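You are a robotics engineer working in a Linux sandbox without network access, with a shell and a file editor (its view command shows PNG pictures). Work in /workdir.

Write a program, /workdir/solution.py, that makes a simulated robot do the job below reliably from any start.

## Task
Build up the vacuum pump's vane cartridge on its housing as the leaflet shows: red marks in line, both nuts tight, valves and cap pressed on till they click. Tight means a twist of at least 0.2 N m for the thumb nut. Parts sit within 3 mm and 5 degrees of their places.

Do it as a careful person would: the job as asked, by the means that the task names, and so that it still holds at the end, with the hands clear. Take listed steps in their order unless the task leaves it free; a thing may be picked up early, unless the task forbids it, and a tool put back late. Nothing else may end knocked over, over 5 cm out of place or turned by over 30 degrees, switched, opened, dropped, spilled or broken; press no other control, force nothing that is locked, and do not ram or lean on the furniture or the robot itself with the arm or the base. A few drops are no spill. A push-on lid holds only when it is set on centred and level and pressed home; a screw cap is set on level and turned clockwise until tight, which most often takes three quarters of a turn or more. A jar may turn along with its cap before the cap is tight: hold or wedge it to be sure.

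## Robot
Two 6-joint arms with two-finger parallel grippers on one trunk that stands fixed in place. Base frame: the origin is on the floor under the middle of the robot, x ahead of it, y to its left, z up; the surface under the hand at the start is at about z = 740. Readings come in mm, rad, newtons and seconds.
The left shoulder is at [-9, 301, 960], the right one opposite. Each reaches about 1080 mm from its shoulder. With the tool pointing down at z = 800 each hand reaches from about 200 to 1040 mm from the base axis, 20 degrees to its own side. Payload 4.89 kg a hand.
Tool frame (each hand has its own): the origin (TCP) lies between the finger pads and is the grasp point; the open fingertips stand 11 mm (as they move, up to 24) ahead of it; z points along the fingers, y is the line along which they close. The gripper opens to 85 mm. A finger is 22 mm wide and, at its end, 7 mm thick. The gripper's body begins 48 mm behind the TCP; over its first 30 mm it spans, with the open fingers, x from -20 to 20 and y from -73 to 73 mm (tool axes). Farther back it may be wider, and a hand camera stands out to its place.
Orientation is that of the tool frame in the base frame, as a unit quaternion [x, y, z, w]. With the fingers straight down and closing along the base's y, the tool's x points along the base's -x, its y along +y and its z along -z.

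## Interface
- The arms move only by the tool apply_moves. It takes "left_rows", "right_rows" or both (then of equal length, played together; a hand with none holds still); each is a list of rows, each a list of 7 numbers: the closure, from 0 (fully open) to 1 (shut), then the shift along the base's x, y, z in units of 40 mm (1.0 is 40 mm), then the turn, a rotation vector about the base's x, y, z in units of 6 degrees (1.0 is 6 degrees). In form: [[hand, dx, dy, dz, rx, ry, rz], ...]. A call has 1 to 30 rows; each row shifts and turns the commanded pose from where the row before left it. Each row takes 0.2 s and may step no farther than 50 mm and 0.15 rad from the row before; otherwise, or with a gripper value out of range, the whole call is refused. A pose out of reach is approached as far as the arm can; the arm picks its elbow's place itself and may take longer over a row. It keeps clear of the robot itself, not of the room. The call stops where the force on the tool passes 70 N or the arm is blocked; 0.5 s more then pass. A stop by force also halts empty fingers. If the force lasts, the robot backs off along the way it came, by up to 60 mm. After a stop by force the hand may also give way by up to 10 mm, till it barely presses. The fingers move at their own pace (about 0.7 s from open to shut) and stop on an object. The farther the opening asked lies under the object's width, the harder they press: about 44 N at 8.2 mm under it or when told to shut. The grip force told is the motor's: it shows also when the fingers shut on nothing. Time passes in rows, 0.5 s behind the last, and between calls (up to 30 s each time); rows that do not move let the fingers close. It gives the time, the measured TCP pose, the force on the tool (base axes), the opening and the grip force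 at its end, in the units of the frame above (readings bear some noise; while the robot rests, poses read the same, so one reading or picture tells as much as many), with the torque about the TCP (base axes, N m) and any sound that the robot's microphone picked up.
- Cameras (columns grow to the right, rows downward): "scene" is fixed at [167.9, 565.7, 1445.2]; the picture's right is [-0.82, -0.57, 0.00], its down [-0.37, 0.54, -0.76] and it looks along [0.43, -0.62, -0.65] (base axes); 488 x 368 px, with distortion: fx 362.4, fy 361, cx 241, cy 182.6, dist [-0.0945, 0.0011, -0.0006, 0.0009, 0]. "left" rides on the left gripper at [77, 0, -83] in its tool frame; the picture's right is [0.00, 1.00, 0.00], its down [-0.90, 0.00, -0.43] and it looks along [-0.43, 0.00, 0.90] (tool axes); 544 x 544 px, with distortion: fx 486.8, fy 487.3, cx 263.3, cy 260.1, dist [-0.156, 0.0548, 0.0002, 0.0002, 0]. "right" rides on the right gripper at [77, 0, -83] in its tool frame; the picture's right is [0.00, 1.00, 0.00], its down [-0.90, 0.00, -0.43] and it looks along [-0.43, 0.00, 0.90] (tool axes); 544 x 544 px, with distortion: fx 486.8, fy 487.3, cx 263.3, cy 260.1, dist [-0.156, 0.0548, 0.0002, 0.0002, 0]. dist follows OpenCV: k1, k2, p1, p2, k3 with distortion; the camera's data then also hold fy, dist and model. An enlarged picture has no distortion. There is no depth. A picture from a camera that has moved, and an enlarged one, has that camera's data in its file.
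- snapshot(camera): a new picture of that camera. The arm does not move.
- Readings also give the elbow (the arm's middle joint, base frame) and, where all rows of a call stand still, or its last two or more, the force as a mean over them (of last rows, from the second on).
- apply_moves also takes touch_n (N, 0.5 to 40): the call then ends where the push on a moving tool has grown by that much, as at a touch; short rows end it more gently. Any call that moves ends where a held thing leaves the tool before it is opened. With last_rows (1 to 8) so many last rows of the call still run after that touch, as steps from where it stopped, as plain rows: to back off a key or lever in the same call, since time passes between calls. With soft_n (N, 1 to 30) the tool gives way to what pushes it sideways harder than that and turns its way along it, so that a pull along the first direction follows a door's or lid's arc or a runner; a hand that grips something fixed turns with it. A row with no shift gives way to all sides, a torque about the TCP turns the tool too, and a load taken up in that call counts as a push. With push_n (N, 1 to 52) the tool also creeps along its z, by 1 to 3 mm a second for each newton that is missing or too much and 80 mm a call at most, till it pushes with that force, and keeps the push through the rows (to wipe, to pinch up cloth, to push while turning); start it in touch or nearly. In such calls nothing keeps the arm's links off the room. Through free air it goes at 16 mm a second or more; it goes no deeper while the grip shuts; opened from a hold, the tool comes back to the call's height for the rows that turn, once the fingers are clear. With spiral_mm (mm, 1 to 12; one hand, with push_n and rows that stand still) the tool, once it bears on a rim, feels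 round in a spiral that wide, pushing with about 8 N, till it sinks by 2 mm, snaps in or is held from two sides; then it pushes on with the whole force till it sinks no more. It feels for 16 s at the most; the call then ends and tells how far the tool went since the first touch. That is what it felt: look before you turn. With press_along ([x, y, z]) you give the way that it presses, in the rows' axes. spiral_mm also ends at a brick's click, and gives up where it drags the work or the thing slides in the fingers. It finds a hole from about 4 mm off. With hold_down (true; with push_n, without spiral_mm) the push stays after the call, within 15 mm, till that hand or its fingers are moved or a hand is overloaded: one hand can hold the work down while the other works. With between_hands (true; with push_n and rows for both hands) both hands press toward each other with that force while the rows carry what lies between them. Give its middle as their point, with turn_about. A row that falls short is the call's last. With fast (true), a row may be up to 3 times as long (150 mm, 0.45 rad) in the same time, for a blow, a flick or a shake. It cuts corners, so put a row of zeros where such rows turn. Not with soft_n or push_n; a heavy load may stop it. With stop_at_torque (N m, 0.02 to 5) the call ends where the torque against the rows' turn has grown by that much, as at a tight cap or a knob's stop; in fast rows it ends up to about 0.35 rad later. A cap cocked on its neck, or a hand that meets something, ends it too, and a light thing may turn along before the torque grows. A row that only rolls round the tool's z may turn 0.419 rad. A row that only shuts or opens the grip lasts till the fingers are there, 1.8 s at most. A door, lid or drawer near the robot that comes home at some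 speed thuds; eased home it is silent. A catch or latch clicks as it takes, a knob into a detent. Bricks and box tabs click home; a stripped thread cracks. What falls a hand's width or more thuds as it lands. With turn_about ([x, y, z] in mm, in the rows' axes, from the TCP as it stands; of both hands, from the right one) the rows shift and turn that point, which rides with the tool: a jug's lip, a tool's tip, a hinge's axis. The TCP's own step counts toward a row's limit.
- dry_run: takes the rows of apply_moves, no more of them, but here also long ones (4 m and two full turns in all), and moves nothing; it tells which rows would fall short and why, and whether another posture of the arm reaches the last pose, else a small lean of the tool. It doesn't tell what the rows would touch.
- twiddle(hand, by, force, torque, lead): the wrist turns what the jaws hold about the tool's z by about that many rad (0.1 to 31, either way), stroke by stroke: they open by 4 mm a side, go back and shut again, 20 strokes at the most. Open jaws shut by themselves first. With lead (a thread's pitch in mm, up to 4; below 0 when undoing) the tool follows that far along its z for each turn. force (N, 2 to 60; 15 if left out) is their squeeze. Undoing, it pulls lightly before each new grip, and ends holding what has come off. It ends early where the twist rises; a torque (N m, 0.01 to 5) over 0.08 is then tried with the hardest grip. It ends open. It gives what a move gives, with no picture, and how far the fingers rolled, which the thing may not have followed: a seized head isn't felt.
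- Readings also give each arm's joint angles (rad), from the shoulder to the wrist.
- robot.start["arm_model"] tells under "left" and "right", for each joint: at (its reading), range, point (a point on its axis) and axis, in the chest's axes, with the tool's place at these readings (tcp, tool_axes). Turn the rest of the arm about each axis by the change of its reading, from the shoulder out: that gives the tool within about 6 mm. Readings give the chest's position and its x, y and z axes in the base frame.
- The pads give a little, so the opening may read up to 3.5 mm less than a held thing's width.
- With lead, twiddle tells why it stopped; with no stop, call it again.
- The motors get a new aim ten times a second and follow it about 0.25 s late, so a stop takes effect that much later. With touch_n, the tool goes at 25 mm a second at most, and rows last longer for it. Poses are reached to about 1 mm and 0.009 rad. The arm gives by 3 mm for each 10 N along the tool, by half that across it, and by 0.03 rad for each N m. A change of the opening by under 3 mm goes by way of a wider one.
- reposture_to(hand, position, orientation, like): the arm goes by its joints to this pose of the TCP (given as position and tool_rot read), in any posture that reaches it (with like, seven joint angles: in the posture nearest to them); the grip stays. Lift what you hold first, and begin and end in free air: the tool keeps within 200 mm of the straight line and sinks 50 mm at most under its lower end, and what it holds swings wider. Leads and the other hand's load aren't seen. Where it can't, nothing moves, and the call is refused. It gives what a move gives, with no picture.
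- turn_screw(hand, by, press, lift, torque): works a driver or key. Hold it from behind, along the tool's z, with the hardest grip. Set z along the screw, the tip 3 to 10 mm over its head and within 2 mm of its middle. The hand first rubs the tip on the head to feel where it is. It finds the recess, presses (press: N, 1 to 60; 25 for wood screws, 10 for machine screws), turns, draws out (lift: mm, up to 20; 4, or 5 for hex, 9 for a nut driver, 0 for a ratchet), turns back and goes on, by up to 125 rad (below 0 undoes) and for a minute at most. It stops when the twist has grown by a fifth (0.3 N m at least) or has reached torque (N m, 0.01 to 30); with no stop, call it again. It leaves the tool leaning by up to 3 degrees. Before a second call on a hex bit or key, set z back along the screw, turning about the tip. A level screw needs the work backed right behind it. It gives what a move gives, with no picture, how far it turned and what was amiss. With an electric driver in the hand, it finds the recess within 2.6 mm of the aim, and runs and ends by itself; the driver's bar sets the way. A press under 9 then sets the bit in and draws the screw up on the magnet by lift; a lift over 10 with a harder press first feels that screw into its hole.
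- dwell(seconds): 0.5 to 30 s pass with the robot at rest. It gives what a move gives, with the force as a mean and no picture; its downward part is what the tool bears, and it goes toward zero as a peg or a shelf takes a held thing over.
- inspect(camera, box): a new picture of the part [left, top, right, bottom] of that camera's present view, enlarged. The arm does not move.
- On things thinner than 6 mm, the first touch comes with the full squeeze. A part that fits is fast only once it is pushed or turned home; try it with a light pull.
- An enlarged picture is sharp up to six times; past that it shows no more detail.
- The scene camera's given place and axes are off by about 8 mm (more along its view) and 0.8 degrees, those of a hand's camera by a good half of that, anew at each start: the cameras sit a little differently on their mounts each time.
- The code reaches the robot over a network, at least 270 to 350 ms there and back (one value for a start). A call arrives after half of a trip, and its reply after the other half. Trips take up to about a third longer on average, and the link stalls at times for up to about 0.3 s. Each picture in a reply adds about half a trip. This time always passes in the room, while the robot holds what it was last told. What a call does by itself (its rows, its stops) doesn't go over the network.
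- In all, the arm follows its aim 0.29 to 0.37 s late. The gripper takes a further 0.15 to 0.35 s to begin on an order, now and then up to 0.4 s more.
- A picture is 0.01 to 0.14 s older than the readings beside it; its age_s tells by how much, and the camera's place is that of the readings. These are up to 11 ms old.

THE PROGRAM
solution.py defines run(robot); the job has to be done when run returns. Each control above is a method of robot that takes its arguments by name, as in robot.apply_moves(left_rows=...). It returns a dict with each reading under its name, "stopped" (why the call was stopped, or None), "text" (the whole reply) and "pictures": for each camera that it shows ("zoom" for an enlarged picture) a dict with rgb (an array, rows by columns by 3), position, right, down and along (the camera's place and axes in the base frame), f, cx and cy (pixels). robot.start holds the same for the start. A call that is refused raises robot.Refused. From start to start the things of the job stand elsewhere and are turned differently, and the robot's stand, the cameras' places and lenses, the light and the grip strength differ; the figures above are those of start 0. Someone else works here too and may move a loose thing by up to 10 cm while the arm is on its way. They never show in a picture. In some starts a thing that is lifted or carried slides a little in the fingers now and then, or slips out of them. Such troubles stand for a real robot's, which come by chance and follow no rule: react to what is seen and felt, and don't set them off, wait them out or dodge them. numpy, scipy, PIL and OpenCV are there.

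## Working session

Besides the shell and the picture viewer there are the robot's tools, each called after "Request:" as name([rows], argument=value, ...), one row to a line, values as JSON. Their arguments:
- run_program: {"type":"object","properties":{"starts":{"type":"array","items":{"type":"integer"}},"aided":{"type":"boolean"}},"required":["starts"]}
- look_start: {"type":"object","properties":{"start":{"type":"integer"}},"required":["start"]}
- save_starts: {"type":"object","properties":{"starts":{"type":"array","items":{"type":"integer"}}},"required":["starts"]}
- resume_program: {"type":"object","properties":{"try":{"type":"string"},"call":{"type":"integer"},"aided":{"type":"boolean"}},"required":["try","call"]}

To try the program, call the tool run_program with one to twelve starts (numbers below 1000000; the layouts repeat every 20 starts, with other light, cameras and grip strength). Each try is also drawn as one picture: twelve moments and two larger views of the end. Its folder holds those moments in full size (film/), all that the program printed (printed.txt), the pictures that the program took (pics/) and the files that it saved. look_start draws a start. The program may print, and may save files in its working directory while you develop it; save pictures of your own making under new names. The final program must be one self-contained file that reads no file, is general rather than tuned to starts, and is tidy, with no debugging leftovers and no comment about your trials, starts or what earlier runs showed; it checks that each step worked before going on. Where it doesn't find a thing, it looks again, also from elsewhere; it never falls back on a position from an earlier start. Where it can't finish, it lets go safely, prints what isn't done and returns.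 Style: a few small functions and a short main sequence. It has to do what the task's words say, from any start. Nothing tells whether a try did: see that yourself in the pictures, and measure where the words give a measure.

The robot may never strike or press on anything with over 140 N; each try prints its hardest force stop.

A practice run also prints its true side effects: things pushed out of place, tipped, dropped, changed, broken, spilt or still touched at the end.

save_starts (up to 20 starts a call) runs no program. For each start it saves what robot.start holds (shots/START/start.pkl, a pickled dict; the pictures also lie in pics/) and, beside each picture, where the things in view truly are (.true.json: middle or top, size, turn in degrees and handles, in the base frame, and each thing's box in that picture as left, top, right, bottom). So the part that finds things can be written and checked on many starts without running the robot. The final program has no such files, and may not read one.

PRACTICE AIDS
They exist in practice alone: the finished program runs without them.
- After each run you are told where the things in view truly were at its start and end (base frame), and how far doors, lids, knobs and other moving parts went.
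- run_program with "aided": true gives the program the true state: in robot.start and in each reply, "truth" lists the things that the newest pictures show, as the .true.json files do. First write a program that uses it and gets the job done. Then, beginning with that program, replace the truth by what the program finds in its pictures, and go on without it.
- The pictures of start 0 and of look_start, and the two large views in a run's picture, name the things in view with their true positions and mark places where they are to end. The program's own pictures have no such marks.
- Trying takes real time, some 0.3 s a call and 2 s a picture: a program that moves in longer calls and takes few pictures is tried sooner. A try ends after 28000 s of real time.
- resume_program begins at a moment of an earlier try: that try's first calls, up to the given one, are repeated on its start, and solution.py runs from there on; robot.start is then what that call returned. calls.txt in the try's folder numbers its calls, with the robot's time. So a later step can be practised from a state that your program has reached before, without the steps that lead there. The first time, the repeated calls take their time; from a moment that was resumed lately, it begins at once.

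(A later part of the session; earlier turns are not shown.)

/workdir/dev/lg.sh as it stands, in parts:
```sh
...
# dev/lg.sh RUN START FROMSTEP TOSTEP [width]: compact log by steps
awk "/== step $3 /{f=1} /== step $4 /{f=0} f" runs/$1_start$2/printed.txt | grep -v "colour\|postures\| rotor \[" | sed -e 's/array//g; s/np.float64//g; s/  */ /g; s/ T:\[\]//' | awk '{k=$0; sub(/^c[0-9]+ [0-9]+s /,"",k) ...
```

```bash
cd /workdir && cat src/b_vision.py
```

```text
# ---------------------------------------------------------------- pictures

BROWNNESS = np.array([0.22, -1, 0])  # of warmth, greenness and lightness: what shade does not change


def lookup(image, pixels):
    """An image's values at rows of pixels."""
    if image.dtype == bool:
        return cv2.remap(image.view(np.uint8), np.float32(pixels), None, cv2.INTER_NEAREST)
    return cv2.remap(image, np.float32(pixels), None, cv2.INTER_LINEAR)


@lru_cache(maxsize=5)
def smoothed(view):
    return cv2.GaussianBlur(np.sqrt(view.rgb.astype(np.float32) + 2), (0, 0), 0.8)


@lru_cache(maxsize=3)
def edge_field(view):
    """The edges' direction as a doubled angle, of length near 1 on an edge."""
    dx, dy = (cv2.Sobel(smoothed(view), cv2.CV_32F, i, 1 - i, scale=1 / 8) for i in (1, 0))
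    xx, yy, xy = (cv2.transform(first * second, np.ones((1, 3))) for first, second in ((dx, dx), (dy, dy), (dx, dy)))
    return np.dstack([xx - yy, 2 * xy]) / (xx + yy + 0.08)[..., None]


class View:
    """One picture of a hand camera, without distortion, placed by that camera's calibration."""

    def __init__(self, picture, camera):
        self.camera, self.rgb = camera, picture["rgb"]
        self.given_f, self.centre = picture["f"], np.array([picture["cx"], picture["cy"]])
        if "dist" in picture:
            lens = np.array([[picture["f"], 0, picture["cx"]], [0, picture["fy"], picture["cy"]], [0, 0, 1]])
            pinhole = lens.copy()
            pinhole[1, 1] = picture["f"]
            self.rgb = cv2.undistort(self.rgb, lens, np.array(picture["dist"], float), None, pinhole)
        self.given = np.eye(4)
        self.given[:3, :3] = Rotation.from_matrix(
            np.array([picture["right"], picture["down"], picture["along"]]).T).as_matrix()
        self.given[:3, 3] = picture["position"]

    @property
    def pose(self):
        return nudged(self.given, -self.camera.offset) @ self.camera.error

    @property
    def tool(self):
        return nudged(self.given, -self.camera.offset) @ inverse(MOUNT)

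    @property
    def f(self):
        return self.given_f * self.camera.scale

    def project(self, points):
        local = apply(inverse(self.pose), points)
        return local[..., :2] / local[..., 2:] * self.f + self.centre

    def on_plane(self, pixels, z):
        place = self.pose
        rays = np.c_[(pixels - self.centre) / self.f, np.ones(len(pixels))] @ place[:3, :3].T
        return place[:3, 3] + rays * (z - place[2, 3]) / rays[:, 2:]

    def pixels_per_mm(self, point):
        return self.f / apply(inverse(self.pose), point)[2]

    def share(self, mask, points):
        """The share of these points that falls on the mask."""
        return lookup(mask, self.project(points)[None]).mean()

    @cached_property
    def clear(self):
        """The pixels that neither the border nor the open fingers cover."""
        mask = np.zeros(self.rgb.shape[:2], np.uint8)
        mask[3:-3, 3:-3] = 1
        for side in (-1, 1):
            finger = [(x, side * y, z) for x in (-15, 15) for y in (38, 65) for z in (-35, 15)]
            corners = self.project(apply(self.tool, finger)).astype(np.int32)
            cv2.fillConvexPoly(mask, cv2.convexHull(corners), 0)
        return mask > 0

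    def lightness(self, pixels):
        return np.log(lookup(smoothed(self), pixels) ** 2 + 4).mean(-1)

    @cached_property
    def colours(self):
        """Masks of the parts' colours, judged against the bench's wood round about."""
        r, g, b = cv2.split(np.log(cv2.GaussianBlur(self.rgb.astype(np.float32), (0, 0), 0.7) + 6))
        tones = np.dstack([r - b, g - (r + b) / 2, (r + g + b) / 3])  # warmth, greenness, lightness
        if self.camera.wood is None:
            seen = tones[self.clear]
            self.camera.wood = np.median(seen[seen[:, 0] > np.percentile(seen[:, 0], 40)], axis=0)
        alike = (abs(tones[..., :2] - self.camera.wood[:2]) < [0.15, 0.05]).all(axis=2) & self.clear
        wood = mean = np.median(tones[alike], axis=0) if alike.sum() > 2000 else self.camera.wood
        for limit, spread in ((0.22, 8), (0.15, 3)):
            alike = (abs(tones - wood) < [limit, 0.07, 3 * limit]).all(axis=2) & ((tones - mean) @ BROWNNESS < 0.08)
            weight = cv2.erode(np.float32(alike), np.ones((7, 7)))[..., None]
            sums = cv2.resize(np.dstack([tones * weight, weight]), (68, 68), interpolation=cv2.INTER_AREA)
            sums = cv2.GaussianBlur(sums, (0, 0), spread) + np.float32(1e-3 * np.r_[mean, 1])
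            wood = cv2.resize(sums[..., :3] / sums[..., 3:], tones.shape[1::-1])
        warm, green, light = cv2.split(tones - wood)
        masks = {"green": (green > 0.15) & (warm < -0.05) & (light < 0.25),
                 "brass": (green > 0.07) & ((warm > 0.15) | ((light > 0.25) & (warm > -0.2))),
                 "red": (green < -0.14) & (warm > -0.1), "brown": (abs((tones - wood) @ BROWNNESS - 0.14) < 0.085) & (warm > 0.1),
                 "blue": (warm < -0.7) & (green < 0.1) & (light > -1.3),
                 "steel": (warm < -0.2) & (warm > -0.75) & (abs(green) < 0.16) & (light > -1.1),
                 "black": (light < -0.5) & (abs(green) < 0.14) & (warm < 0.2) & (warm > -0.75),
                 "wood": (abs(warm) < 0.18) & (abs(green) < 0.07) & (light > -0.55)}
        masks = {name: mask & self.clear for name, mask in masks.items()}
        wide = cv2.morphologyEx(masks["wood"].astype(np.uint8), cv2.MORPH_OPEN, np.ones((5, 5)))
        _, labels, stats, _ = cv2.connectedComponentsWithStats(wide)
        masks["wood"] = (wide > 0) & (stats[labels, cv2.CC_STAT_AREA] > 3000)
        return masks


MOUNT = pose(77, 0, -83, pitch=-25.5) @ pose(yaw=90)


class Camera:
    """What is learnt about a hand camera: its true mount and focal length, and the wood's colour."""

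    def __init__(self):
        self.error, self.scale, self.wood = np.eye(4), 1.0, None
        self.offset, self.offsets = np.zeros(3), []

    def view(self, picture, tool_position):
        view = View(picture, self)
        self.offsets.append((view.given @ inverse(MOUNT))[:3, 3] - tool_position)
        self.offset = np.median(self.offsets, axis=0)
        return view


# ---------------------------------------------------------------- fitting edge models

def showing(edges, eye):
    """Which samples show from the eye, or from each of several eyes."""
    first, second, crease = (eye @ edges[:, k].T > (edges[:, 0] * edges[:, k]).sum(1) for k in (2, 3, 4))
    return (first ^ second) | crease


def measure(view, edges, reach):
    """Look across each showing sample for the picture's edge.

    Gives the points, how their pixels move across the edge as they move, the edges' distances
    in pixels and their weights."""
    place = view.pose
    edges = edges[showing(edges, place[:3, 3])]
    pixels = view.project(edges[:, 0])
    along = view.project(edges[:, 0] + 0.1 * edges[:, 1]) - pixels
    along /= np.linalg.norm(along, axis=1, keepdims=True)
    across = along[:, ::-1] * [-1, 1]
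    steps = np.arange(-np.ceil(reach) - 1, np.ceil(reach) + 1.1, 0.5)
    profile = sum(lookup(smoothed(view), (pixels + k * along)[:, None] + across[:, None] * steps[:, None])
                  for k in (-1.2, 0, 1.2)) / 3
    slope, steps = np.linalg.norm(profile[:, 2:] - profile[:, :-2], axis=2), steps[1:-1]
    peaks = (slope[:, 1:-1] >= slope[:, :-2]) & (slope[:, 1:-1] >= slope[:, 2:])
    best = (peaks * np.sqrt(slope[:, 1:-1]) * np.exp(-(steps[1:-1] / reach) ** 2)).argmax(1)
    rows = np.arange(len(best))
    before, peak, after = (slope[rows, best + k] for k in range(3))
    gaps = steps[best + 1] + np.clip(0.25 * (before - after) / np.minimum(before - 2 * peak + after, -1e-6), -1, 1)
    inside = ((pixels > reach + 2) & (pixels < len(view.rgb) - reach - 3)).all(1)
    weights = np.clip((peak - 0.1) / 0.3, 0, 1) * peaks[rows, best] * inside
    depth = (edges[:, 0] - place[:3, 3]) @ place[:3, 2]
    gradient = np.c_[across * view.f, -(across * (pixels - view.centre)).sum(1)] @ place[:3, :3].T
    return edges[:, 0], gradient / depth[:, None], gaps, weights


def solve(jacobian, gaps, weights, sigmas, done, spread):
    """A robust least-squares step; sigmas say how far each value may go from its first guess."""
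    free = np.flatnonzero(sigmas)
    jacobian, stiffness, step = jacobian[:, free], np.asarray(sigmas, float)[free] ** -2, np.zeros(len(sigmas))
    for k in (3, 2, 1.5, 1, 1, 1):
        weighted = jacobian.T * (weights / (1 + ((gaps - jacobian @ step[free]) / (k * spread)) ** 2) ** 2)
        step[free] = np.linalg.solve(weighted @ jacobian + np.diag(stiffness), weighted @ gaps - stiffness * done[free])
    return step


def motion_jacobian(points, gradient, frame):
    """How the samples' pixels move with a shift along, and a turn about, the frame's axes."""
    return np.c_[gradient @ frame[:3, :3], np.radians(np.cross(points - frame[:3, 3], gradient)) @ frame[:3, :3]]


def fit(views, kind, guess, sigmas, reach, axes=np.eye(4), pivot=(0, 0, 0)):
    """Fit a part's pose to pictures; its score is the share of the model that lies on edges."""
    found, done, frame = guess, np.zeros(6), axes.copy()
    scale = views[0].pixels_per_mm(guess[:3, 3])
    near = max(1.0, 0.25 * scale)
    for pixels in np.geomspace(max(reach * scale, 2 * near), 2 * near, 5):
        frame[:3, 3] = apply(found, pivot)
        points, gradient, gaps, weights = map(
            np.concatenate, zip(*[measure(view, moved(kind.edges, found), pixels) for view in views]))
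        step = solve(motion_jacobian(points, gradient, frame), gaps, weights, sigmas, done, 0.4 * pixels)
        done += step
        found = nudged(frame, frame[:3, :3] @ step[:3], frame[:3, :3] @ step[3:]) @ inverse(frame) @ found
    hits = [weights * np.exp(-(gaps / near) ** 2)
            for _, _, gaps, weights in (measure(view, moved(kind.edges, found), 2 * near) for view in views)]
    return Part(kind, found, np.concatenate(hits).mean())


def matches(view, field, edges, spots, turns):
    """How well a model's edges run along the picture's when it stands at each of some spots.

    It is turned the same way at all of them, or in its own way at each."""
    place = view.pose
    shown = showing(edges, ((place[:3, 3] - spots)[:, None] @ turns)[:, 0])
    edges, shown = edges[shown.any(0)], shown[:, shown.any(0)]
    points, tangents = (np.float32(place[:3, :3].T @ turns) @ np.float32(edges[:, k].T) for k in (0, 1))
    x, y, z = (points + np.float32(apply(inverse(place), spots))[..., None]).swapaxes(0, 1)
    x, y = x / z, y / z
    dx, dy = tangents[:, 0] - x * tangents[:, 2], tangents[:, 1] - y * tangents[:, 2]
    seen = lookup(field, np.dstack([v * float(view.f) + float(centre) for v, centre in zip((x, y), view.centre)]))
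    match = (seen[..., 0] * (dy * dy - dx * dx) - seen[..., 1] * 2 * dx * dy) / (dx * dx + dy * dy + 1e-9)
    return (match * shown).sum(1) / shown.sum(1)


def blurred_edges(view, point, blur):
    """A picture's edge field, blurred by so many mm at a point."""
    return cv2.GaussianBlur(edge_field(view), (0, 0), max(0.6, blur * view.pixels_per_mm(point)))


def scan(view, edges, spots, yaws, step):
    """Try a model at all spots and yaws; gives each spot's best score and yaw."""
    field = blurred_edges(view, spots.mean(0), 0.4 * step)
    scores = [np.concatenate([matches(view, field, edges, some, pose(yaw=yaw)[None, :3, :3])
                              for some in np.array_split(spots, len(spots) // 1000 + 1)]) for yaw in yaws]
    return np.max(scores, axis=0), np.asarray(yaws)[np.argmax(scores, axis=0)]


def guesses(view, kind, mask, z, limit):
    """The likeliest poses of a kind that stands at height z with its top on the mask."""
    a, b, r, height = kind.size
    step = np.clip(b / 7, 0.8, 3.5)
    scale = view.pixels_per_mm(view.on_plane(view.centre[None], z)[0])
    window, stride = int(max(3, 2 * b * scale)), max(1, int(step * scale))
    rows, columns = np.nonzero(cv2.blur(np.float32(mask), (window, window))[::stride, ::stride] > 0.27)
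    if not 0 < len(rows) < 30000:
        return []
    spots = view.on_plane(np.c_[columns, rows] * stride, z + height) - height * UP
    edges, yaws = kind.edges, np.arange(0, 180, 12.0 if a < 20 else 4.0)
    if r == b:
        edges, yaws = prism(a, b, r, 0, height, 28), [0.0]
    elif b > 20:
        edges, yaws = rim(a, b, r, height, 36), np.arange(0, 180, 6.0)
    scores, yaws = scan(view, edges, spots, yaws, step)
    found = []
    while len(found) < limit and scores.max() > 0.22:
        best = scores.argmax()
        found.append(pose(*spots[best], yaw=yaws[best]))
        scores[np.linalg.norm(spots - spots[best], axis=1) < max(b, 4)] = 0
    return found


def settle_guess(view, kind, guess):
    """Fit a kind that stands flat near a rough pose, trying each way round that it may stand."""
    starts = [guess]
    if kind.period == 360:
        starts.append(guess @ pose(yaw=180))
    elif kind.period and kind.size[2] == kind.size[1]:
        centre = fit([view], kind, guess, (3, 3, 0, 0, 0, 0), 2).pose[:3, 3]
        starts = [pose(*centre, yaw=scan(view, kind.edges, centre[None], np.arange(0, 180, 4.0), 1)[1][0])]
    sigmas = (3, 3, 0, 0, 0, 10 if kind.period else 0)
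    reach = np.clip(kind.size[1] / 8, 1.2, 3)
    return max((fit([view], kind, start, sigmas, reach) for start in starts), key=lambda part: part.score)


def identify(view, family, guess):
    """Which of a family of look-alikes fits best where the first one was guessed."""
    top = view.project(apply(guess, family[0].height * UP))[None]
    starts = [view.on_plane(top, guess[2, 3] + kind.height)[0] - kind.height * UP for kind in family]
    return max((settle_guess(view, kind, pose(*start, yaw=heading(guess))) for kind, start in zip(family, starts)),
               key=lambda part: part.score)


def fringe(view, part, margin):
    """Pixels at a margin in mm round a part's silhouette, one for each direction."""
    pixels = view.project(np.vstack([surround(part, 0, z, 64) for z in (0, part.size[3])]))
    directions = outline(1, 1, 1, 24)[1][:, :2]
    reach = pixels @ directions.T
    scale = view.pixels_per_mm(part.pose[:3, 3])
    weights = np.exp((reach - reach.max(0)) / (0.3 * scale))
    return ((weights / weights.sum(0)).T @ pixels + directions * margin * scale)[None]


def looks_right(view, part):
    """Whether a part is in full view, of its own colour and stands out from what is round it."""
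    kind, colour = part.kind, view.colours[part.kind.colour]
    face = surround(part, -min(2.0, kind.size[1] * 0.6), kind.height - 0.5)
    if view.share(view.clear, surround(part, 0, kind.height)) < 0.85 or view.share(colour, face) < 0.5:
        return False
    if kind.colour == "steel":
        return True
    inside, outside = fringe(view, part, -1.2), fringe(view, part, 2.5)
    if lookup(colour, inside).mean() < (0.75 if kind.period else 0.5):
        return False
    if kind.colour == "black":
        contrast = view.lightness(outside) - view.lightness(inside)
        return np.percentile(contrast, 15 if kind.period else 45) > 0.15
    return lookup(colour, outside).mean() < 0.4


def silhouettes(view, solids, floor, grow):
    mask = np.zeros(view.rgb.shape[:2], np.uint8)
    for solid in solids:
        count = int(24 + solid.size[0])
        points = np.vstack([surround(solid, grow, z, count) for z in (0, solid.size[3] + grow)])
        points[:, 2] = np.maximum(points[:, 2], floor)
        points = points[apply(inverse(view.pose), points)[:, 2] > 20]
        if len(points):
            cv2.fillConvexPoly(mask, cv2.convexHull(np.int32(view.project(points).round())), 1)
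    return mask > 0


def detect(view, family, z, free, limit=5):
    """All parts of a family of look-alikes that stand at height z on the free pixels."""
    mask = view.colours[family[0].colour] & free
    found = [identify(view, family, guess) for guess in guesses(view, family[0], mask, z, limit)]
    return strongest([part for part in found if part.score > 0.42 and looks_right(view, part)
                      and view.share(free, np.vstack([surround(part, -1, z) for z in (1, part.size[3])])) > 0.6])


def strongest(parts):
    kept = []
    for part in sorted(parts, key=lambda part: -part.score):
        if not any(overlap(part, other) and not stacked(part, other) for other in kept):
            kept.append(part)
    return kept


def refind(view, kind, guess, radius, turn=0.0):
    """Find a part again that stands within some way of a guess."""
    step = np.clip(kind.size[1] / 12, 0.7, 1.5)
    span = np.arange(-radius, radius + step, step)
    shifts = np.array([(x, y, 0) for x in span for y in span])
    edges = np.vstack([kind.edges, kind.all_round]) @ guess[:3, :3].T
    scores, yaws = scan(view, edges, guess[:3, 3] + shifts, np.arange(-turn, turn + 1, 2.0), step)
    best = np.argmax(scores - 0.08 * np.linalg.norm(shifts, axis=1) / radius)
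    return fit([view], kind, nudged(guess, shifts[best], yaws[best] * UP), (3, 3, 0, 0, 0, 5 * bool(kind.period)), 1.5 * step)


def find_over(view, kind, seat, height):
    """Find a part by its top, at its seat or up to some height over it; a pin must show its shaft too."""
    depth = 9 if kind is DOWEL else 3
    spots = seat[:3, 3] + np.outer(np.arange(-1, height, 0.5), UP)
    scores, _ = scan(view, kind.above(kind.height - depth).edges, spots, [heading(seat)], 1)
    seated, proud = (fit([view], kind.above(kind.height - depth - up * (kind is DOWEL)), nudged(seat, up * UP),
                         (0.6, 0.6, 2, 0, 0, 2 if kind.period else 0), 1.3)
                     for up in (0, spots[scores.argmax(), 2] - seat[2, 3]))
    return proud if proud.score > seated.score + 0.1 else seated


def shows(view, part, seat, expected=False):
    """Whether a part's place on the stack has the look of that part; less will do where it is expected."""
    kind = part.kind
    if kind.name == DOWEL.name:  # it has the cover's colour, but hides the dark of its hole
        hole, cover = (np.median(view.lightness(view.project(surround(Part(kind, seat), margin, 73.8))[None]))
                       for margin in (-1.3, 3))
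        say("hole", hole - cover)
        return hole > cover - 0.85
    if kind.name == SHORT_VANE.name:  # it shows in its dark slot only by the still darker lines along its sides
        across = np.array([[(x, y, kind.height) for y in np.linspace(-6, 6, 49)] for x in np.linspace(-2, 2, 9)])
        light = view.lightness(view.project(apply(part.pose, across)))
        near, far = np.median(light[:, :8]), np.median(light[:, -8:])
        say("slot", float(np.median(light.min(1)) - max(near, far)), float(near - far))
        return abs(near - far) < 0.2 and np.median(light.min(1)) < max(near, far) - (1.15 if expected else 1.35)
    face = surround(part, -min(2.0, kind.size[1] * 0.6), kind.height - 0.3)
    return kind.colour == "steel" or view.share(view.colours[kind.colour], face) > 0.25


def skin(kind, margin):
    """Points at a margin from the sides of a kind's body, in the kind's frame."""
    body = Part(kind, np.eye(4)).body
    heights = np.linspace(1, body.size[3] - 1, int(body.size[3] / 8) + 2)
    return np.vstack([surround(body, margin - body.size[0] / 2 * (z < body.kind.neck), z, 8) for z in heights])


def resting(kind, tries, ground):
    """Origins and turns of a kind that is let down on the ground at rows of x, y, yaw, pitch and roll."""
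    turns = Rotation.from_euler("ZYX", tries[:, 2:], degrees=True).as_matrix()
    origins = tries[:, :3] * [1, 1, 0] - turns[..., 2] * kind.height / 2
    points = skin(kind, 0) @ turns.swapaxes(1, 2) + origins[:, None]
    origins[:, 2] += (ground(points) - points[..., 2]).max(1)
    return origins, turns


def evolve(views, evidence, kind, spot, radius, ground):
    """Likely poses near a spot of a kind that may lean, from a search that narrows round by round."""
    chance, length, tilts = np.random.default_rng(0), max(kind.size[0], kind.height / 2, 12), np.array([1, not kind.round])
    count = int(500 * length)
    tries = np.c_[spot[:2] + chance.uniform(-radius, radius, (count, 2)), chance.uniform(0, 360, count),
                  chance.normal(0, 20, (count, 2)) * tilts * (chance.random((count, 1)) < 0.7)]
    for spread in np.geomspace(3, 0.3, 12):
        origins, turns = resting(kind, tries, ground)
        inside = skin(kind, -1.3) @ turns.swapaxes(1, 2) + origins[:, None]
        scores = np.mean([lookup(signs, view.project(inside)).mean(1) for view, signs in zip(views, evidence)], axis=0)
        best = np.argsort(-scores)[:count // 4]
        scores = 0.15 * spread * scores[best] - 0.001 * np.hypot(*tries[best, 3:].T) + np.mean(
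            [matches(view, blurred_edges(view, spot, 0.4 * spread), kind.all_round, origins[best], turns[best])
             for view in views], axis=0)
        best = best[np.argsort(-scores)[:50]]
        steps = chance.normal(0, spread, (550, 5)) * np.r_[0.6, 0.6, 50 / length, tilts * 70 / length]
        way = np.radians(np.tile(tries[best, 2], 11))
        steps[:, :2] += np.c_[np.cos(way), np.sin(way)] * chance.normal(0, spread * (kind.size[0] // 12), (550, 1))
        if spread < 1.4:
            yield pose(*origins[best[0]], *tries[best[0], 2:])
        tries = np.vstack([tries[best], np.tile(tries[best], (11, 1)) + steps])
        tries[:, 3:] = tries[:, 3:].clip(-48, 48)


def polish(views, kind, guess, ground):
    """A kind fitted to several pictures, leaning and level, each with how many edges it accounts for."""
    shape, free = replace(kind, edges=kind.all_round), (3 * (not kind.round or not kind.righted), 3, 3)
    part = fit(views, shape, guess, (1, 1, 1, *free), 1, guess, kind.height / 2 * UP)
    level = pose(*part.middle[:2], ground(part.middle[None, None])[0, 0], heading(part.pose))
    for place, trust in ((part.pose, 0.85), (fit(views, shape, level, (1, 1, 0, 0, 0, 3), 1).pose, 1)):
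        scores = np.array([fit([view], shape, place, (0.3, 0.3, 0.3, 0, 0, 0), 0.7).score for view in views])
        counts = [showing(shape.edges, apply(inverse(place), view.pose[:3, 3])).sum() for view in views]
        yield Part(kind, place, np.sort(scores)[-2:].mean()), (trust * scores - 0.3) @ counts


def find_fallen(views, evidence, kind, spot, radius, ground):
    """A part near a spot, or its look-alike, in whichever posture accounts for the most edges."""
    postures = [each for kind in (kind, *[COLLAR] * (kind is SHORT_VANE)) for each in (kind, *FALLEN.get(kind, []))]
    found = [entry for each in postures for guess in evolve(views, evidence, each, spot, radius, ground)
             for entry in polish(views, each, guess, ground)]
    say("postures", [(round(gain), round(float(p.score), 2), round(leaning(p.pose))) for p, gain in [max(found[k:k + 16], key=lambda e: e[1]) for k in range(0, len(found), 16)]])
    part, gain = max(found, key=lambda entry: entry[1])
    inside = apply(part.pose, skin(part.kind, -1.3))
    coloured = max(view.share(view.colours[kind.colour], inside) for view in views)
    unknown = max(view.share(signs > 0, inside) for view, signs in zip(views, evidence))
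    say("colour", [round(float(view.share(view.colours[kind.colour], inside)), 2) for view in views], unknown)
    if part.kind is kind and kind.size[0] > 15 and not part.tilted:
        part = settle_guess(views[len(views) // 2], kind, part.pose)
    possible = gain > 20 and coloured > 0.35 and (part.kind is not DOWEL or part.tilted)
    return replace(part, score=(part.score + 0.25 * unknown - 0.05) * possible)


def housings(view, bench):
    """What may be the housing: a steel plate of its pattern on a dark flange."""
    found = []
    dark = view.colours["black"] | view.colours["blue"]
    wide = cv2.morphologyEx(np.uint8(dark), cv2.MORPH_OPEN, np.ones((5, 5)))
    near = cv2.distanceTransform(1 - wide, cv2.DIST_L2, 3) < 40
    for guess in guesses(view, HOUSING, view.colours["steel"] & near, bench + HOUSING_HEIGHT, 4):
        part = max((fit([view], HOUSING, guess @ pose(yaw=yaw), (4, 4, 8, 0, 0, 10), 4) for yaw in (0, 180)),
                   key=lambda part: part.score)
        part.score *= view.share(dark, surround(part, 10, FLANGE_HEIGHT - HOUSING_HEIGHT)) ** 0.5
        found.append(part)
    return found


def calibrate(views, housing):
    """Fit one camera's mount and focal length, and the housing's pose, to views of the housing."""
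    camera, done = views[0].camera, np.zeros(11)
    sigmas = np.array([15, 15, 25, 1.5, 1.5, 1.5, 0.6, 30, 30, 30, 10])

    def sighted(view, depth):
        camera.error, camera.scale = pose(z=depth), 1.0
        return fit([view], HOUSING, refind(view, HOUSING, housing, 24, 2).pose, (5, 5, 8, 1, 1, 2), 3)

    depth = max((0, -12, 12, -24, 24), key=lambda depth: sighted(views[1], depth).score)
    seen = [sighted(view, depth).pose for view in views]
    for reach in (12, 8, 5, 4, 3, 3):
        blocks = []
        for view, own in zip(views, seen):
            points, gradient, gaps, weights = measure(view, moved(HOUSING.edges, own), reach)
            gaps += (gradient * (points - apply(housing @ inverse(own), points))).sum(1)
            depth = apply(inverse(view.pose), points)[:, 2]
            zoom = -0.01 * depth * (gradient @ view.pose[:3, 2])
            body = motion_jacobian(points, gradient, pose(*housing[:3, 3]))[:, [0, 1, 2, 5]]
            blocks.append((np.c_[-motion_jacobian(points, gradient, view.pose), zoom, body], gaps, weights))
        jacobian, gaps, weights = map(np.concatenate, zip(*blocks))
        step = solve(jacobian, gaps, weights * 0.2, sigmas, done, 0.35 * reach)
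        done += step
        camera.error = camera.error @ nudged(np.eye(4), step[:3], step[3:6])
        camera.scale *= 1 + step[6] / 100
        housing = nudged(housing, step[7:10], step[10] * UP)
        seen = [housing] * len(views)
    return fit(views, HOUSING, housing, np.zeros(6), 0)
```

```bash
cd /workdir && cat src/a_shapes.py
```

```text
"""Build up the vacuum pump's vane cartridge on its housing, in the order of the leaflet.

The hand cameras find the parts by colour and fit edge models to them.  Each part is picked
where the gripper has room, measured again in the fingers, set on under a force guard and then
looked at in its place.  Lengths are in mm, angles in degrees, poses are 4 x 4 matrices.
A part's frame has its origin in the middle of its underside, x along its long side.
"""
import re
from contextlib import suppress
from dataclasses import dataclass, field, replace
from functools import cached_property, lru_cache, partial
from itertools import islice, product

import cv2
import numpy as np
from scipy.spatial.transform import Rotation

UP = np.array([0.0, 0.0, 1.0])


class Trouble(Exception):
    """Something went wrong in a way that calls for a fresh look and another try."""


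class Missing(Exception):
    """A part cannot be found anywhere."""


# ---------------------------------------------------------------- poses

def pose(x=0.0, y=0.0, z=0.0, yaw=0.0, pitch=0.0, roll=0.0):
    matrix = np.eye(4)
    matrix[:3, :3] = Rotation.from_euler("ZYX", [yaw, pitch, roll], degrees=True).as_matrix()
    matrix[:3, 3] = x, y, z
    return matrix


def inverse(matrix):
    return np.linalg.inv(matrix)


def apply(matrix, points):
    return np.asarray(points, float) @ matrix[:3, :3].T + matrix[:3, 3]


def nudged(matrix, shift, turn=(0.0, 0.0, 0.0)):
    """The pose shifted, and turned about its own origin, in the axes it is given in."""
    result = matrix.copy()
    result[:3, :3] = Rotation.from_rotvec(turn, degrees=True).as_matrix() @ matrix[:3, :3]
    result[:3, 3] += shift
    return result


def turn_between(start, end):
    return Rotation.from_matrix(end[:3, :3] @ start[:3, :3].T).as_rotvec(degrees=True)


def heading(matrix):
    """The turn about the vertical, read from the y axis, which is the one that leans least."""
    return np.degrees(np.arctan2(-matrix[0, 1], matrix[1, 1]))


def leaning(matrix):
    """The angle between a pose's z axis and the vertical."""
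    return np.degrees(np.arccos(min(1.0, abs(matrix[2, 2]))))


def wrap(angle, period=360.0):
    return (angle + period / 2) % period - period / 2


def apart(first, second):
    return np.linalg.norm(first[:2, 3] - second[:2, 3])


# ---------------------------------------------------------------- shapes
# An edge sample is five vectors: its point, its tangent, the normals of the two faces that meet
# there, and a normal that makes it show as a crease (zero where it shows only as a silhouette).

@lru_cache(maxsize=500)
def outline(a, b, r, count):
    """Points and outward normals round a rectangle of half sides a, b with corner radius r."""
    angles = np.radians(np.arange(0, 360, 2.0) + 1)
    normals = np.c_[np.cos(angles), np.sin(angles)]
    ring = np.sign(normals) * [a - r, b - r] + r * normals
    ring, normals = np.vstack([ring, ring[:1]]), np.vstack([normals, normals[:1]])
    run = np.r_[0, np.cumsum(np.linalg.norm(np.diff(ring, axis=0), axis=1))]
    stops = (np.arange(count) + 0.5) * run[-1] / count
    points, normals = (np.c_[np.interp(stops, run, v[:, 0]), np.interp(stops, run, v[:, 1]),
                             np.zeros(count)] for v in (ring, normals))
    return points, normals / np.linalg.norm(normals, axis=1, keepdims=True)


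def samples(*vectors):
    return np.stack(np.broadcast_arrays(*vectors), axis=1).astype(float)


def rim(a, b, r, z, count, face=UP):
    points, normals = outline(a, b, r, count)
    return samples(points + z * UP, np.cross(UP, normals), face, normals, face)


def mark(x, y, z, r, count=12, a=None, b=None, face=UP):
    """The edge of a round or oblong hole, seen only from the side that it opens to."""
    points, normals = outline(a or r, b or r, r, count)
    return samples(points + [x, y, z], np.cross(UP, normals), face, face, face)


def line(start, end, count, face=UP):
    start, end = np.array(start, float), np.array(end, float)
    points = start + np.outer((np.arange(count) + 0.5) / count, end - start)
    return samples(points, (end - start) / np.linalg.norm(end - start), face, face, face)


def sides(a, b, r, heights):
    """Upright lines that show where they form the silhouette."""
    facets = 4 if r < 1 else 36
    angles = np.arange(facets) * 2 * np.pi / facets
    left = np.c_[np.cos(angles), np.sin(angles), 0 * angles]
    right = np.roll(left, -1, axis=0)
    middle = (left + right) / np.linalg.norm(left + right, axis=1, keepdims=True)
    points = np.sign(middle) * [a - r, b - r, 0] + r * middle
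    return np.vstack([samples(points + z * UP, UP, left, right, 0 * UP) for z in heights])


def prism(a, b, r, foot, top, count):
    return np.vstack([rim(a, b, r, top, count), rim(a, b, r, foot, count // 2, -UP),
                      sides(a, b, r, np.linspace(foot, top, 5)[1:-1])])


def bevel(a, b, z, face):
    """A bevelled end, which shows where it forms the silhouette."""
    points, normals = outline(a, b, 0.5, 20)
    tangents, slope = np.cross(UP, normals), 0.83 * normals + 0.55 * face
    return np.vstack([samples(points - normals + z * UP, tangents, face, slope, 0 * UP),
                      samples(points + z * UP - 1.5 * face, tangents, slope, normals, 0 * UP)])


def moved(edges, matrix):
    result = edges @ matrix[:3, :3].T
    result[:, 0] += matrix[:3, 3]
    return result


STUDS = [(-37.0, 0.0), (37.0, 0.0)]
DOWEL_HOLES = [(-26.0, -20.5), (26.0, -20.5)]
NIPPLES = [(-17.0, 19.0), (17.0, 19.0)]
STUD_TOP, SHAFT_TOP, HOUSING_HEIGHT, FLANGE_HEIGHT = 87.2, 57.0, 40.0, 12.0
SLOTS, SLEEVES = [(x, -18.0) for x in (-54, -18, 18, 54)], [(-36.0, 18.0), (36.0, 18.0)]
RACK_HEIGHT, SLOT_DEPTH, SLEEVE_TOP, SLEEVE_DEPTH = 17.0, 5.0, 38.0, 25.6


def plate_edges(top, *more):
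    holes = [mark(x, y, top, 3.05) for x, y in DOWEL_HOLES] + [mark(x, y, top, 3.3) for x, y in STUDS]
    return np.vstack([rim(47.9, 28.9, 11, top, 72), rim(47.9, 28.9, 11, 0, 24, -UP), *holes, *more])


@dataclass(eq=False)
class Kind:
    """A part's shape as it rests, upright or fallen."""
    name: str
    colour: str
    size: tuple             # half length, half width, corner radius, height
    period: float           # the turn after which it looks the same; 0 for round parts
    edges: np.ndarray
    bite: float = 6.0       # how far the fingertips reach down its sides
    neck: float = 0.0       # the height below which it is too narrow to grip
    shell: np.ndarray = None  # edges that hold from all sides, if the others hold only from above
    righted: "Kind" = None  # what a fallen kind becomes by a quarter turn that lifts its x axis
    turn: np.ndarray = field(default_factory=pose)  # the upright part's pose in this frame

    @property
    def height(self):
        return self.size[3]

    @property
    def upright(self):
        return self.righted.upright if self.righted else self

    @property
    def round(self):
        return self.upright.size[2] == self.upright.size[1]

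    @property
    def all_round(self):
        return self.edges if self.shell is None else self.shell

    def above(self, z):
        """The same kind with only those edges that lie over a height."""
        edges, shell = (some[some[:, 0, 2] > z] for some in (self.edges, self.all_round))
        return replace(self, edges=edges, shell=shell)


def round_kind(name, colour, r, height, foot, top, marks, rings, **rest):
    """A round part, with marks on its top and rings of these radii on its underside."""
    edges = np.vstack([prism(r, r, r, foot, top, 40), *marks])
    shell = np.vstack([rim(r, r, r, top, 32), rim(r, r, r, foot, 32, -UP), sides(r, r, r, np.linspace(foot, top, 7)[1:-1]),
                       *marks, *[mark(0, 0, 0, ring, 32, face=-UP) for ring in rings]])
    return Kind(name, colour, (r, r, r, height), 0, edges, shell=shell, **rest)


def rotor_kind(name, height):
    r = 17.7
    body = prism(r, r, r, 0, height, 56)
    slots = [line((7.5 * sx, 2.5 * sy, height), (17 * sx, 2.5 * sy, height), 7) for sx in (-1, 1) for sy in (-1, 1)]
    edges = np.vstack([body[abs(body[:, 0, 1]) > 3], mark(0, 0, height, 0.2, 20, 5.55, 4.0), *slots])
    return Kind(name, "steel", (r, r, r, height), 180, edges, 12, shell=body)


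def vane_kind(name, colour, height, bite):
    a, b = 6.25, 1.95
    shell = np.vstack([bevel(a, b, 0, -UP), bevel(a, b, height, UP), sides(a, b, 0.5, np.arange(2.3, height - 2, 1.57))])
    return Kind(name, colour, (a, b, 0.5, height), 180, prism(a, b, 0.5, 0.6, height - 1.2, 32), bite, shell=shell)


def lying(kind, period, yaw=0):
    """A kind on its side; with a yaw of 90, on its broad side."""
    deep, wide = kind.size[1::-1] if yaw else kind.size[:2]
    turn = pose(-kind.height / 2, 0, deep, pitch=90) @ pose(yaw=yaw)
    return Kind(kind.name, kind.colour, (kind.height / 2, wide, 0.5, 2 * deep), period, moved(kind.all_round, turn),
                deep + 5, righted=kind, turn=turn)


def upside_down(side):
    kind = side.righted
    turn = pose(z=kind.height, pitch=180)
    return Kind(kind.name, kind.colour, kind.size, 0, moved(kind.all_round, turn), kind.height - 3, righted=side, turn=turn)


PLATE = (48.0, 29.0, 11.0)
SEAL = round_kind("shaft seal", "red", 11, 8, 0.25, 7.85, [mark(0, 0, 7.4, 6.6, 24)], [6.6], bite=4.5)
TALL_ROTOR, SHORT_ROTOR = rotor_kind("tall rotor", 23.8), rotor_kind("short rotor", 15.8)
TALL_STATOR, SHORT_STATOR = (Kind(name, "steel", (*PLATE, h), 360, plate_edges(h, mark(0, 3.3, h, 22.1, 32)), bite)
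                             for name, h, bite in (("tall stator", 24.0, 16), ("short stator", 16.0, 13)))
TALL_VANE, SHORT_VANE = vane_kind("tall vane", "brown", 23.6, 12), vane_kind("short vane", "black", 15.6, 8.5)
MIDDLE_PLATE = Kind("middle plate", "steel", (*PLATE, 10.0), 360,
                    plate_edges(10, mark(0, 0, 10, 6.8, 16), mark(0, 22, 10, 2.75)), 8)
COVER = Kind("end cover", "steel", (*PLATE, 12.0), 360,
             plate_edges(12, mark(0, 0, 17, 8.6, 12), mark(0, 0, 17, 6.8, 12),
                         *[mark(x, y, 18.3, 3) for x, y in NIPPLES]), 10)
DOWEL = Kind("dowel pin", "steel", (2.5, 2.5, 2.5, 84.0), 0,
             np.vstack([sides(2.5, 2.5, 2.5, np.linspace(4, 80, 20)), rim(1.6, 1.6, 1.6, 84, 16),
                        rim(1.6, 1.6, 1.6, 0, 16, -UP)]), 9)
COLLAR = round_kind("spacer collar", "black", 8, 10, 0.6, 9.5, [mark(0, 0, 10.1, 3.95, 16)], [3.95], bite=8)
NUT = round_kind("thumb nut", "brass", 12.45, 15, 5, 14.5, [mark(0, 0, 15.2, 3.95, 16)], [3.95, 6.7], bite=9, neck=5)
CAP = round_kind("bearing cap", "blue", 12.15, 12, 0.2, 11.2, [], [10.45], bite=8)
VALVE = round_kind("exhaust valve", "green", 7, 12, 0.35, 11.3, [], [4.3], bite=6)

FALLEN = {kind: [lying(kind, 180, 90), lying(kind, 180)] for kind in (TALL_VANE, SHORT_VANE)}
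FALLEN |= {kind: [lying(kind, 180)] for kind in (SEAL, TALL_ROTOR, SHORT_ROTOR, DOWEL, COLLAR)}
FALLEN |= {kind: [side := lying(kind, 360), upside_down(side)] for kind in (NUT, CAP, VALVE)}

HOUSING = Kind("housing", "steel", (*PLATE, 0.0), 360,
               np.vstack([rim(48, 29, 11, 0, 96), mark(0, 0, 0, 11.65, 32),
                          *[mark(x, y, 0, 3.1, 16) for x, y in DOWEL_HOLES],
                          *[mark(x, y, STUD_TOP, 2.0) for x, y in STUDS],
                          *[moved(sides(2.85, 2.85, 2.85, np.linspace(5, 80, 12)), pose(x, y)) for x, y in STUDS]]))
RACK = Kind("rack", "steel", (75.0, 34.0, 0.5, RACK_HEIGHT), 360,
            np.vstack([rim(75, 34, 0.5, RACK_HEIGHT, 96), *[mark(x, y, SLEEVE_TOP, 6) for x, y in SLEEVES],
                       *[mark(x, y, RACK_HEIGHT, 0.2, 12, 7, 2.5) for x, y in SLOTS]]))


@dataclass(eq=False)
class Part:
    kind: Kind
    pose: np.ndarray
    score: float = 1.0
    sunk: float = 0.0  # how deep it stands in a hole or slot

    @property
    def size(self):
        return self.kind.size

    @property
    def middle(self):
        return apply(self.pose, self.kind.height / 2 * UP)

    @property
    def tilted(self):
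        return rise(self) > 0.4 or leaning(self.pose) > 4

    @property
    def body(self):
        """The part in the frame that it has when it stands upright."""
        return Part(self.kind.upright, self.pose @ self.kind.turn)


@dataclass(eq=False)
class Solid:
    """Something to keep clear of: a rounded box that reaches down from its top without end."""
    pose: np.ndarray
    size: tuple


def post(frame, x, y, radius, height):
    return Solid(frame @ pose(x, y), (radius, radius, radius, height))


def rise(solid):
    """How far the highest corner of a leaning solid's top lies over the top's middle."""
    return abs(solid.pose[2, :2]) @ solid.size[:2]


def top_of(solid):
    return solid.pose[2, 3] + solid.size[3] + rise(solid)


def distance_outside(size, points):
    """Signed distance in plan from a rounded rectangle."""
    a, b, r = size[:3]
    dx, dy = abs(points[..., 0]) - a + r, abs(points[..., 1]) - b + r
    return np.hypot(np.maximum(dx, 0), np.maximum(dy, 0)) + np.minimum(np.maximum(dx, dy), 0) - r


def distance_from(solid, points):
    local = apply(inverse(solid.pose), points)
    return np.maximum(distance_outside(solid.size, local), local[..., 2] - solid.size[3])


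def surround(solid, margin, z, count=32):
    return apply(solid.pose, outline(*[max(v + margin, 0.1) for v in solid.size[:3]], count)[0] + z * UP)


def stacked(first, second):
    """Whether either one is high enough to rest on the other."""
    return abs(first.pose[2, 3] - second.pose[2, 3]) > max(6, min(first, second, key=top_of).size[3] - 2)


def overlap(first, second):
    """Whether either one reaches well into the other."""
    return any(distance_outside(one.size, apply(inverse(one.pose), surround(other, -3.5, 0))).min() < 1.5
               for one, other in ((first, second), (second, first)))
```

```bash
cd /workdir && ls runs | tail -40 | tr '\n' ' '; echo; for d in runs/01[5-9]_*; do echo -n "$d: "; grep -h " housing " $d/printed.txt | head -3 | sed -E 's/^c[0-9]+ [0-9]+s //' | tr '\n' '|'; echo; done; ls runs/019_start160 | head -20; ls shots | head -40 | tr '\n' ' '
```

```text
016_start112 016_start113 016_start115 016_start118 017_start120 017_start121 017_start123 017_start125 017_start126 017_start128 017_start131 017_start134 017_start136 017_start137 017_start138 017_start139 018_start145 018_start146 018_start147 018_start148 018_start150 018_start151 018_start154 018_start155 018_start156 018_start157 018_start158 018_start159 019_start160 019_start161 019_start162 019_start163 019_start164 019_start167 019_start169 019_start172 019_start173 019_start174 019_start177 019_start178 
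runs/015_start60: right housing [715.8  -60.09 779.7 ] -89.99 0.79 |left housing [715.83 -60.1  779.62] -89.98 0.75 |
runs/015_start61: right housing [715.87 -59.9  780.12] -89.96 0.75 |left housing [716.05 -60.18 779.39] -90.00 0.74 |
runs/015_start63: right housing [715.9  -59.51 779.38] -89.89 0.73 |left housing [716.04 -59.6  779.26] -89.95 0.73 |
runs/015_start65: right housing [715.96 -59.79 779.65] -90.03 0.78 |left housing [716.09 -59.65 779.79] -90.02 0.77 |
runs/015_start68: right housing [716.02 -59.62 779.86] -90.04 0.77 |left housing [716.01 -59.66 779.46] -90.02 0.79 |
runs/015_start69: right housing [715.75 -59.91 779.84] -89.97 0.75 |left housing [715.9  -59.91 779.6 ] -90.01 0.79 |
runs/015_start70: right housing [715.83 -59.74 779.63] -90.06 0.75 |left housing [716.19 -59.96 779.67] -90.20 0.74 |
runs/015_start71: right housing [ 715.95 -109.94  779.15] -90.00 0.74 |left housing [ 715.6  -109.85  780.36] -90.09 0.74 |
runs/015_start73: right housing [715.8  -60.07 779.82] -90.00 0.78 |left housing [715.88 -59.96 779.97] -90.01 0.76 |
runs/015_start76: right housing [816.03 -59.95 779.35] -90.05 0.77 |left housing [816.21 -60.02 779.92] -90.02 0.74 |
runs/015_start77: right housing [715.97 -60.07 780.19] -90.06 0.72 |left housing [716.05 -59.92 779.49] -89.97 0.78 |
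runs/015_start78: right housing [ 715.94 -109.41  778.97] -89.90 0.76 |left housing [ 715.88 -109.37  779.63] -89.96 0.77 |
runs/016_start100: right housing [715.95 -60.11 779.52] -89.84 0.76 |left housing [716.12 -60.27 779.58] -90.05 0.77 |
runs/016_start101: right housing [715.87 -59.74 780.19] -90.00 0.79 |left housing [715.99 -59.83 779.67] -89.82 0.75 |
runs/016_start102: right housing [716.08 -60.21 779.82] -90.04 0.76 |left housing [715.94 -60.3  779.67] -89.95 0.80 |
runs/016_start103: right housing [715.72 -59.8  779.25] -89.90 0.74 |left housing [715.72 -59.86 779.22] -89.94 0.72 |
runs/016_start104: right housing [815.97 -59.54 779.6 ] -89.85 0.75 |left housing [816.07 -59.72 779.64] -89.88 0.75 |
runs/016_start107: right housing [ 715.93 -159.69  779.27] -89.96 0.74 |left housing [ 716.03 -159.9   779.04] -90.04 0.79 |
runs/016_start109: right housing [715.86 -60.1  779.58] -90.08 0.76 |left housing [715.98 -60.11 778.81] -90.06 0.80 |
runs/016_start110: right housing [715.9  -59.84 779.42] -90.16 0.72 |left housing [716.04 -59.97 779.77] -90.24 0.76 |
runs/016_start112: right housing [815.41 -59.51 780.14] -89.95 0.74 |left housing [815.79 -60.01 779.59] -90.01 0.78 |
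runs/016_start113: right housing [716.01 -59.99 779.98] -90.07 0.75 |left housing [715.82 -59.98 779.44] -90.13 0.80 |
runs/016_start115: right housing [815.74 -59.66 779.05] -89.93 0.73 |left housing [815.9  -59.69 780.11] -90.11 0.73 |
runs/016_start118: right housing [ 716.2  -109.66  779.49] -89.97 0.75 |left housing [ 716.23 -109.62  779.62] -89.85 0.70 |
runs/017_start120: right housing [715.8  -59.75 779.47] -90.10 0.75 |left housing [716.   -59.74 778.97] -90.12 0.80 |
runs/017_start121: right housing [715.76 -59.79 779.53] -89.98 0.78 |left housing [715.73 -59.94 779.53] -90.05 0.78 |
runs/017_start123: right housing [716.04 -60.24 780.07] -90.04 0.79 |left housing [715.86 -60.02 779.57] -89.99 0.74 |
runs/017_start125: right housing [715.76 -59.58 779.2 ] -89.93 0.74 |left housing [715.79 -59.76 780.36] -90.11 0.81 |
runs/017_start126: right housing [715.92 -60.08 779.68] -90.06 0.72 |left housing [716.08 -59.82 779.65] -90.14 0.78 |
runs/017_start128: right housing [715.46 -60.15 780.15] -90.12 0.73 |left housing [715.92 -60.18 779.26] -90.02 0.80 |
runs/017_start131: right housing [ 715.94 -109.74  779.9 ] -90.08 0.79 |left housing [ 715.91 -109.72  779.51] -89.98 0.70 |
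runs/017_start134: right housing [ 715.9  -159.42  779.46] -89.87 0.74 |left housing [ 715.97 -159.65  779.79] -90.10 0.76 |
runs/017_start136: right housing [815.96 -59.65 779.98] -89.98 0.74 |left housing [815.99 -59.65 780.13] -89.98 0.73 |
runs/017_start137: right housing [716.05 -59.65 779.96] -89.95 0.72 |left housing [715.92 -59.92 779.41] -89.99 0.79 |
runs/017_start138: right housing [ 715.91 -109.57  779.89] -89.96 0.76 |left housing [ 715.98 -109.58  779.54] -90.07 0.72 |
runs/017_start139: right housing [ 716.1  -109.52  779.39] -90.02 0.73 |left housing [ 716.09 -109.64  779.46] -89.85 0.73 |
runs/018_start145: right housing [716.02 -59.76 779.73] -90.00 0.71 |left housing [716.24 -59.78 779.58] -90.03 0.78 |
runs/018_start146: right housing [715.79 -59.56 779.97] -89.96 0.74 |left housing [716.1  -59.82 780.  ] -90.01 0.78 |
runs/018_start147: right housing [ 714.89 -159.91  782.57] -89.95 0.75 |left housing [ 715.84 -159.85  779.28] -89.98 0.75 |
runs/018_start148: right housing [715.8  -59.57 779.49] -89.95 0.74 |left housing [715.96 -59.53 779.74] -90.06 0.77 |
runs/018_start150: right housing [715.76 -59.62 779.21] -89.98 0.76 |left housing [715.69 -59.8  779.42] -89.99 0.79 |
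runs/018_start151: right housing [ 715.9  -109.67  779.4 ] -89.87 0.73 |left housing [ 715.88 -109.77  779.35] -90.04 0.76 |
runs/018_start154: right housing [ 715.81 -159.94  779.71] -90.00 0.71 |left housing [ 715.8  -159.92  780.01] -90.08 0.75 |
runs/018_start155: right housing [815.93 -59.6  779.51] -89.82 0.75 |left housing [815.9  -59.4  779.72] -89.90 0.70 |
runs/018_start156: right housing [815.93 -59.93 779.4 ] -89.98 0.77 |left housing [816.06 -59.98 779.96] -90.06 0.75 |
runs/018_start157: right housing [716.15 -59.71 779.48] -90.03 0.75 |left housing [716.04 -59.81 779.63] -89.88 0.80 |
runs/018_start158: right housing [ 715.9  -109.77  779.65] -89.99 0.79 |left housing [ 715.95 -109.82  780.03] -90.09 0.81 |
runs/018_start159: right housing [ 715.77 -109.99  778.8 ] -90.02 0.75 |left housing [ 715.94 -109.77  779.68] -90.04 0.73 |
runs/019_start160: right housing [715.9  -60.07 779.35] -90.04 0.69 |left housing [719.24 -59.99 781.11] -90.09 0.70 |
runs/019_start161: right housing [715.94 -59.66 779.57] -89.91 0.77 |left housing [716.07 -59.64 779.62] -89.88 0.77 |
runs/019_start162: right housing [715.85 -59.68 779.18] -89.96 0.76 |left housing [715.94 -59.64 779.5 ] -89.84 0.77 |
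runs/019_start163: right housing [715.89 -59.65 779.85] -90.07 0.77 |left housing [715.96 -59.97 779.37] -89.94 0.75 |
runs/019_start164: right housing [815.87 -59.63 779.4 ] -89.91 0.76 |left housing [815.93 -59.69 780.07] -90.06 0.79 |
runs/019_start167: right housing [ 715.86 -159.76  779.58] -90.00 0.71 |left housing [ 716.   -160.04  779.38] -89.99 0.73 |
runs/019_start169: right housing [715.86 -59.93 779.48] -90.04 0.77 |left housing [716.09 -59.81 779.99] -89.85 0.74 |
runs/019_start172: right housing [815.81 -59.63 779.3 ] -90.00 0.77 |left housing [815.83 -59.81 779.27] -89.90 0.77 |
runs/019_start173: right housing [716.21 -59.49 779.96] -89.96 0.75 |left housing [716.14 -59.56 779.45] -89.90 0.75 |
runs/019_start174: right housing [ 715.93 -159.32  779.16] -89.82 0.74 |left housing [ 715.74 -159.41  780.63] -89.94 0.78 |
runs/019_start177: right housing [715.96 -59.77 779.38] -90.10 0.75 |left housing [715.92 -59.88 779.72] -90.16 0.76 |
runs/019_start178: right housing [ 716.15 -109.77  779.65] -90.04 0.68 |left housing [ 716.25 -109.81  779.78] -90.07 0.74 |
calls.txt
e0231.pkl
e0277.pkl
e0285.pkl
e0296.pkl
e0351.pkl
e0476.pkl
e0508.pkl
e0516.pkl
e0526.pkl
e0536.pkl
e0546.pkl
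e0556.pkl
e0566.pkl
e0576.pkl
e0586.pkl
e0596.pkl
e0606.pkl
e0616.pkl
e0626.pkl
0 1 10 11 12 13 14 15 16 17 18 19 2 3 4 5 6 7 8 9 
```

```bash
cd /workdir && cat dev/lg.sh; ls dev; grep -n "short stator" runs/019_start160/printed.txt | head -30 | cut -c1-200
```

```text
#!/bin/sh
# dev/lg.sh RUN START FROMSTEP TOSTEP [width]: compact log by steps
awk "/== step $3 /{f=1} /== step $4 /{f=0} f" runs/$1_start$2/printed.txt | grep -v "colour\|postures\| rotor \[" | sed -e 's/array//g; s/np.float64//g; s/  */ /g; s/ T:\[\]//' | awk '{k=$0; sub(/^c[0-9]+ [0-9]+s /,"",k); sub(/\[v[0-9]+\].*/,"",k); gsub(/ \[\] *$/,"",k); gsub(/ *$/,"",k); if (k!=last) print; last=k}' | cut -c1-${5:-170}
base.py
cal.pkl
cmp_ex.py
collect.py
debug.py
exp_head.py
geo.py
harness.py
lg.sh
lib.py
log.sh
maps
mont.py
prep.py
raw.py
solution_run010.py
src_v1
src_v2
src_v3
src_v4
src_v5
src_v6
src_v7
sub.py
t_check.py
t_clue.py
t_det.py
t_dowel.py
t_exam.py
t_explan.py
t_exshow.py
t_exstat.py
t_hand.py
t_house.py
t_joint.py
t_look.py
t_map.py
t_mock.py
t_mock_drop.py
t_moved.py
t_plan.py
t_plan2.py
t_shape.py
t_show.py
t_slot.py
t_slot2.py
t_slot3.py
t_top.py
3:c48 82s parts [('dowel pin', 763, -224, 1.0), ('dowel pin', 763, -296, 1.0), ('short rotor', 662, 209, 0.98), ('shaft seal', 795, -173, 0.94), ('middle plate', 661, 76, 0.93), ('exhaust valve', 515,
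69:c185 431s == step 7 short stator 
71:c189 439s look short stator 16.00 left [568.37 301.42 739.35] [ 0.2  -0.25  0.  ] 0.62 [v15]
88:the short stator will not go into its place
93:c231 559s examined short stator [614.53 120.18 747.35] 8 16.00 [617.31 121.74 747.35] 0 0.69 [e231] T:[]
95:c233 568s look short stator 16.00 left [617.31 121.74 739.35] [-0.4 -0.3  0. ] 0.59 [v16]
112:the short stator will not go into its place
117:c277 691s examined short stator [614.53 120.18 747.35] 8 16.00 [613.77 123.65 747.35] 0 0.68 [e277] T:[]
119:c279 700s look short stator 16.00 left [613.77 123.65 739.35] [0.55 0.72 0.  ] 0.00 [v17]
122:c285 714s examined short stator [613.77 123.65 747.35] 16 16.00 [568.36  16.17 753.19] 10 0.00 [e285] T:[]
123:the short stator is not where it seemed to be
125:c289 723s search short stator [((48.0, 29.0, 11.0, 16.0), array([571.,  33., 739.]), 0.86)] [] [v18]
128:c296 741s examined short stator [570.61  33.38 747.35] 8 16.00 [567.39  33.66 747.35] 0 0.82 [e296] T:[]
130:c298 750s look short stator 16.00 right [567.39  33.66 739.35] [0.12 0.01 0.  ] 0.64 [v19]
136:c312 788s check short stator True [-0.18  0.04  0.73] -0.08 0.80 [v20]
```

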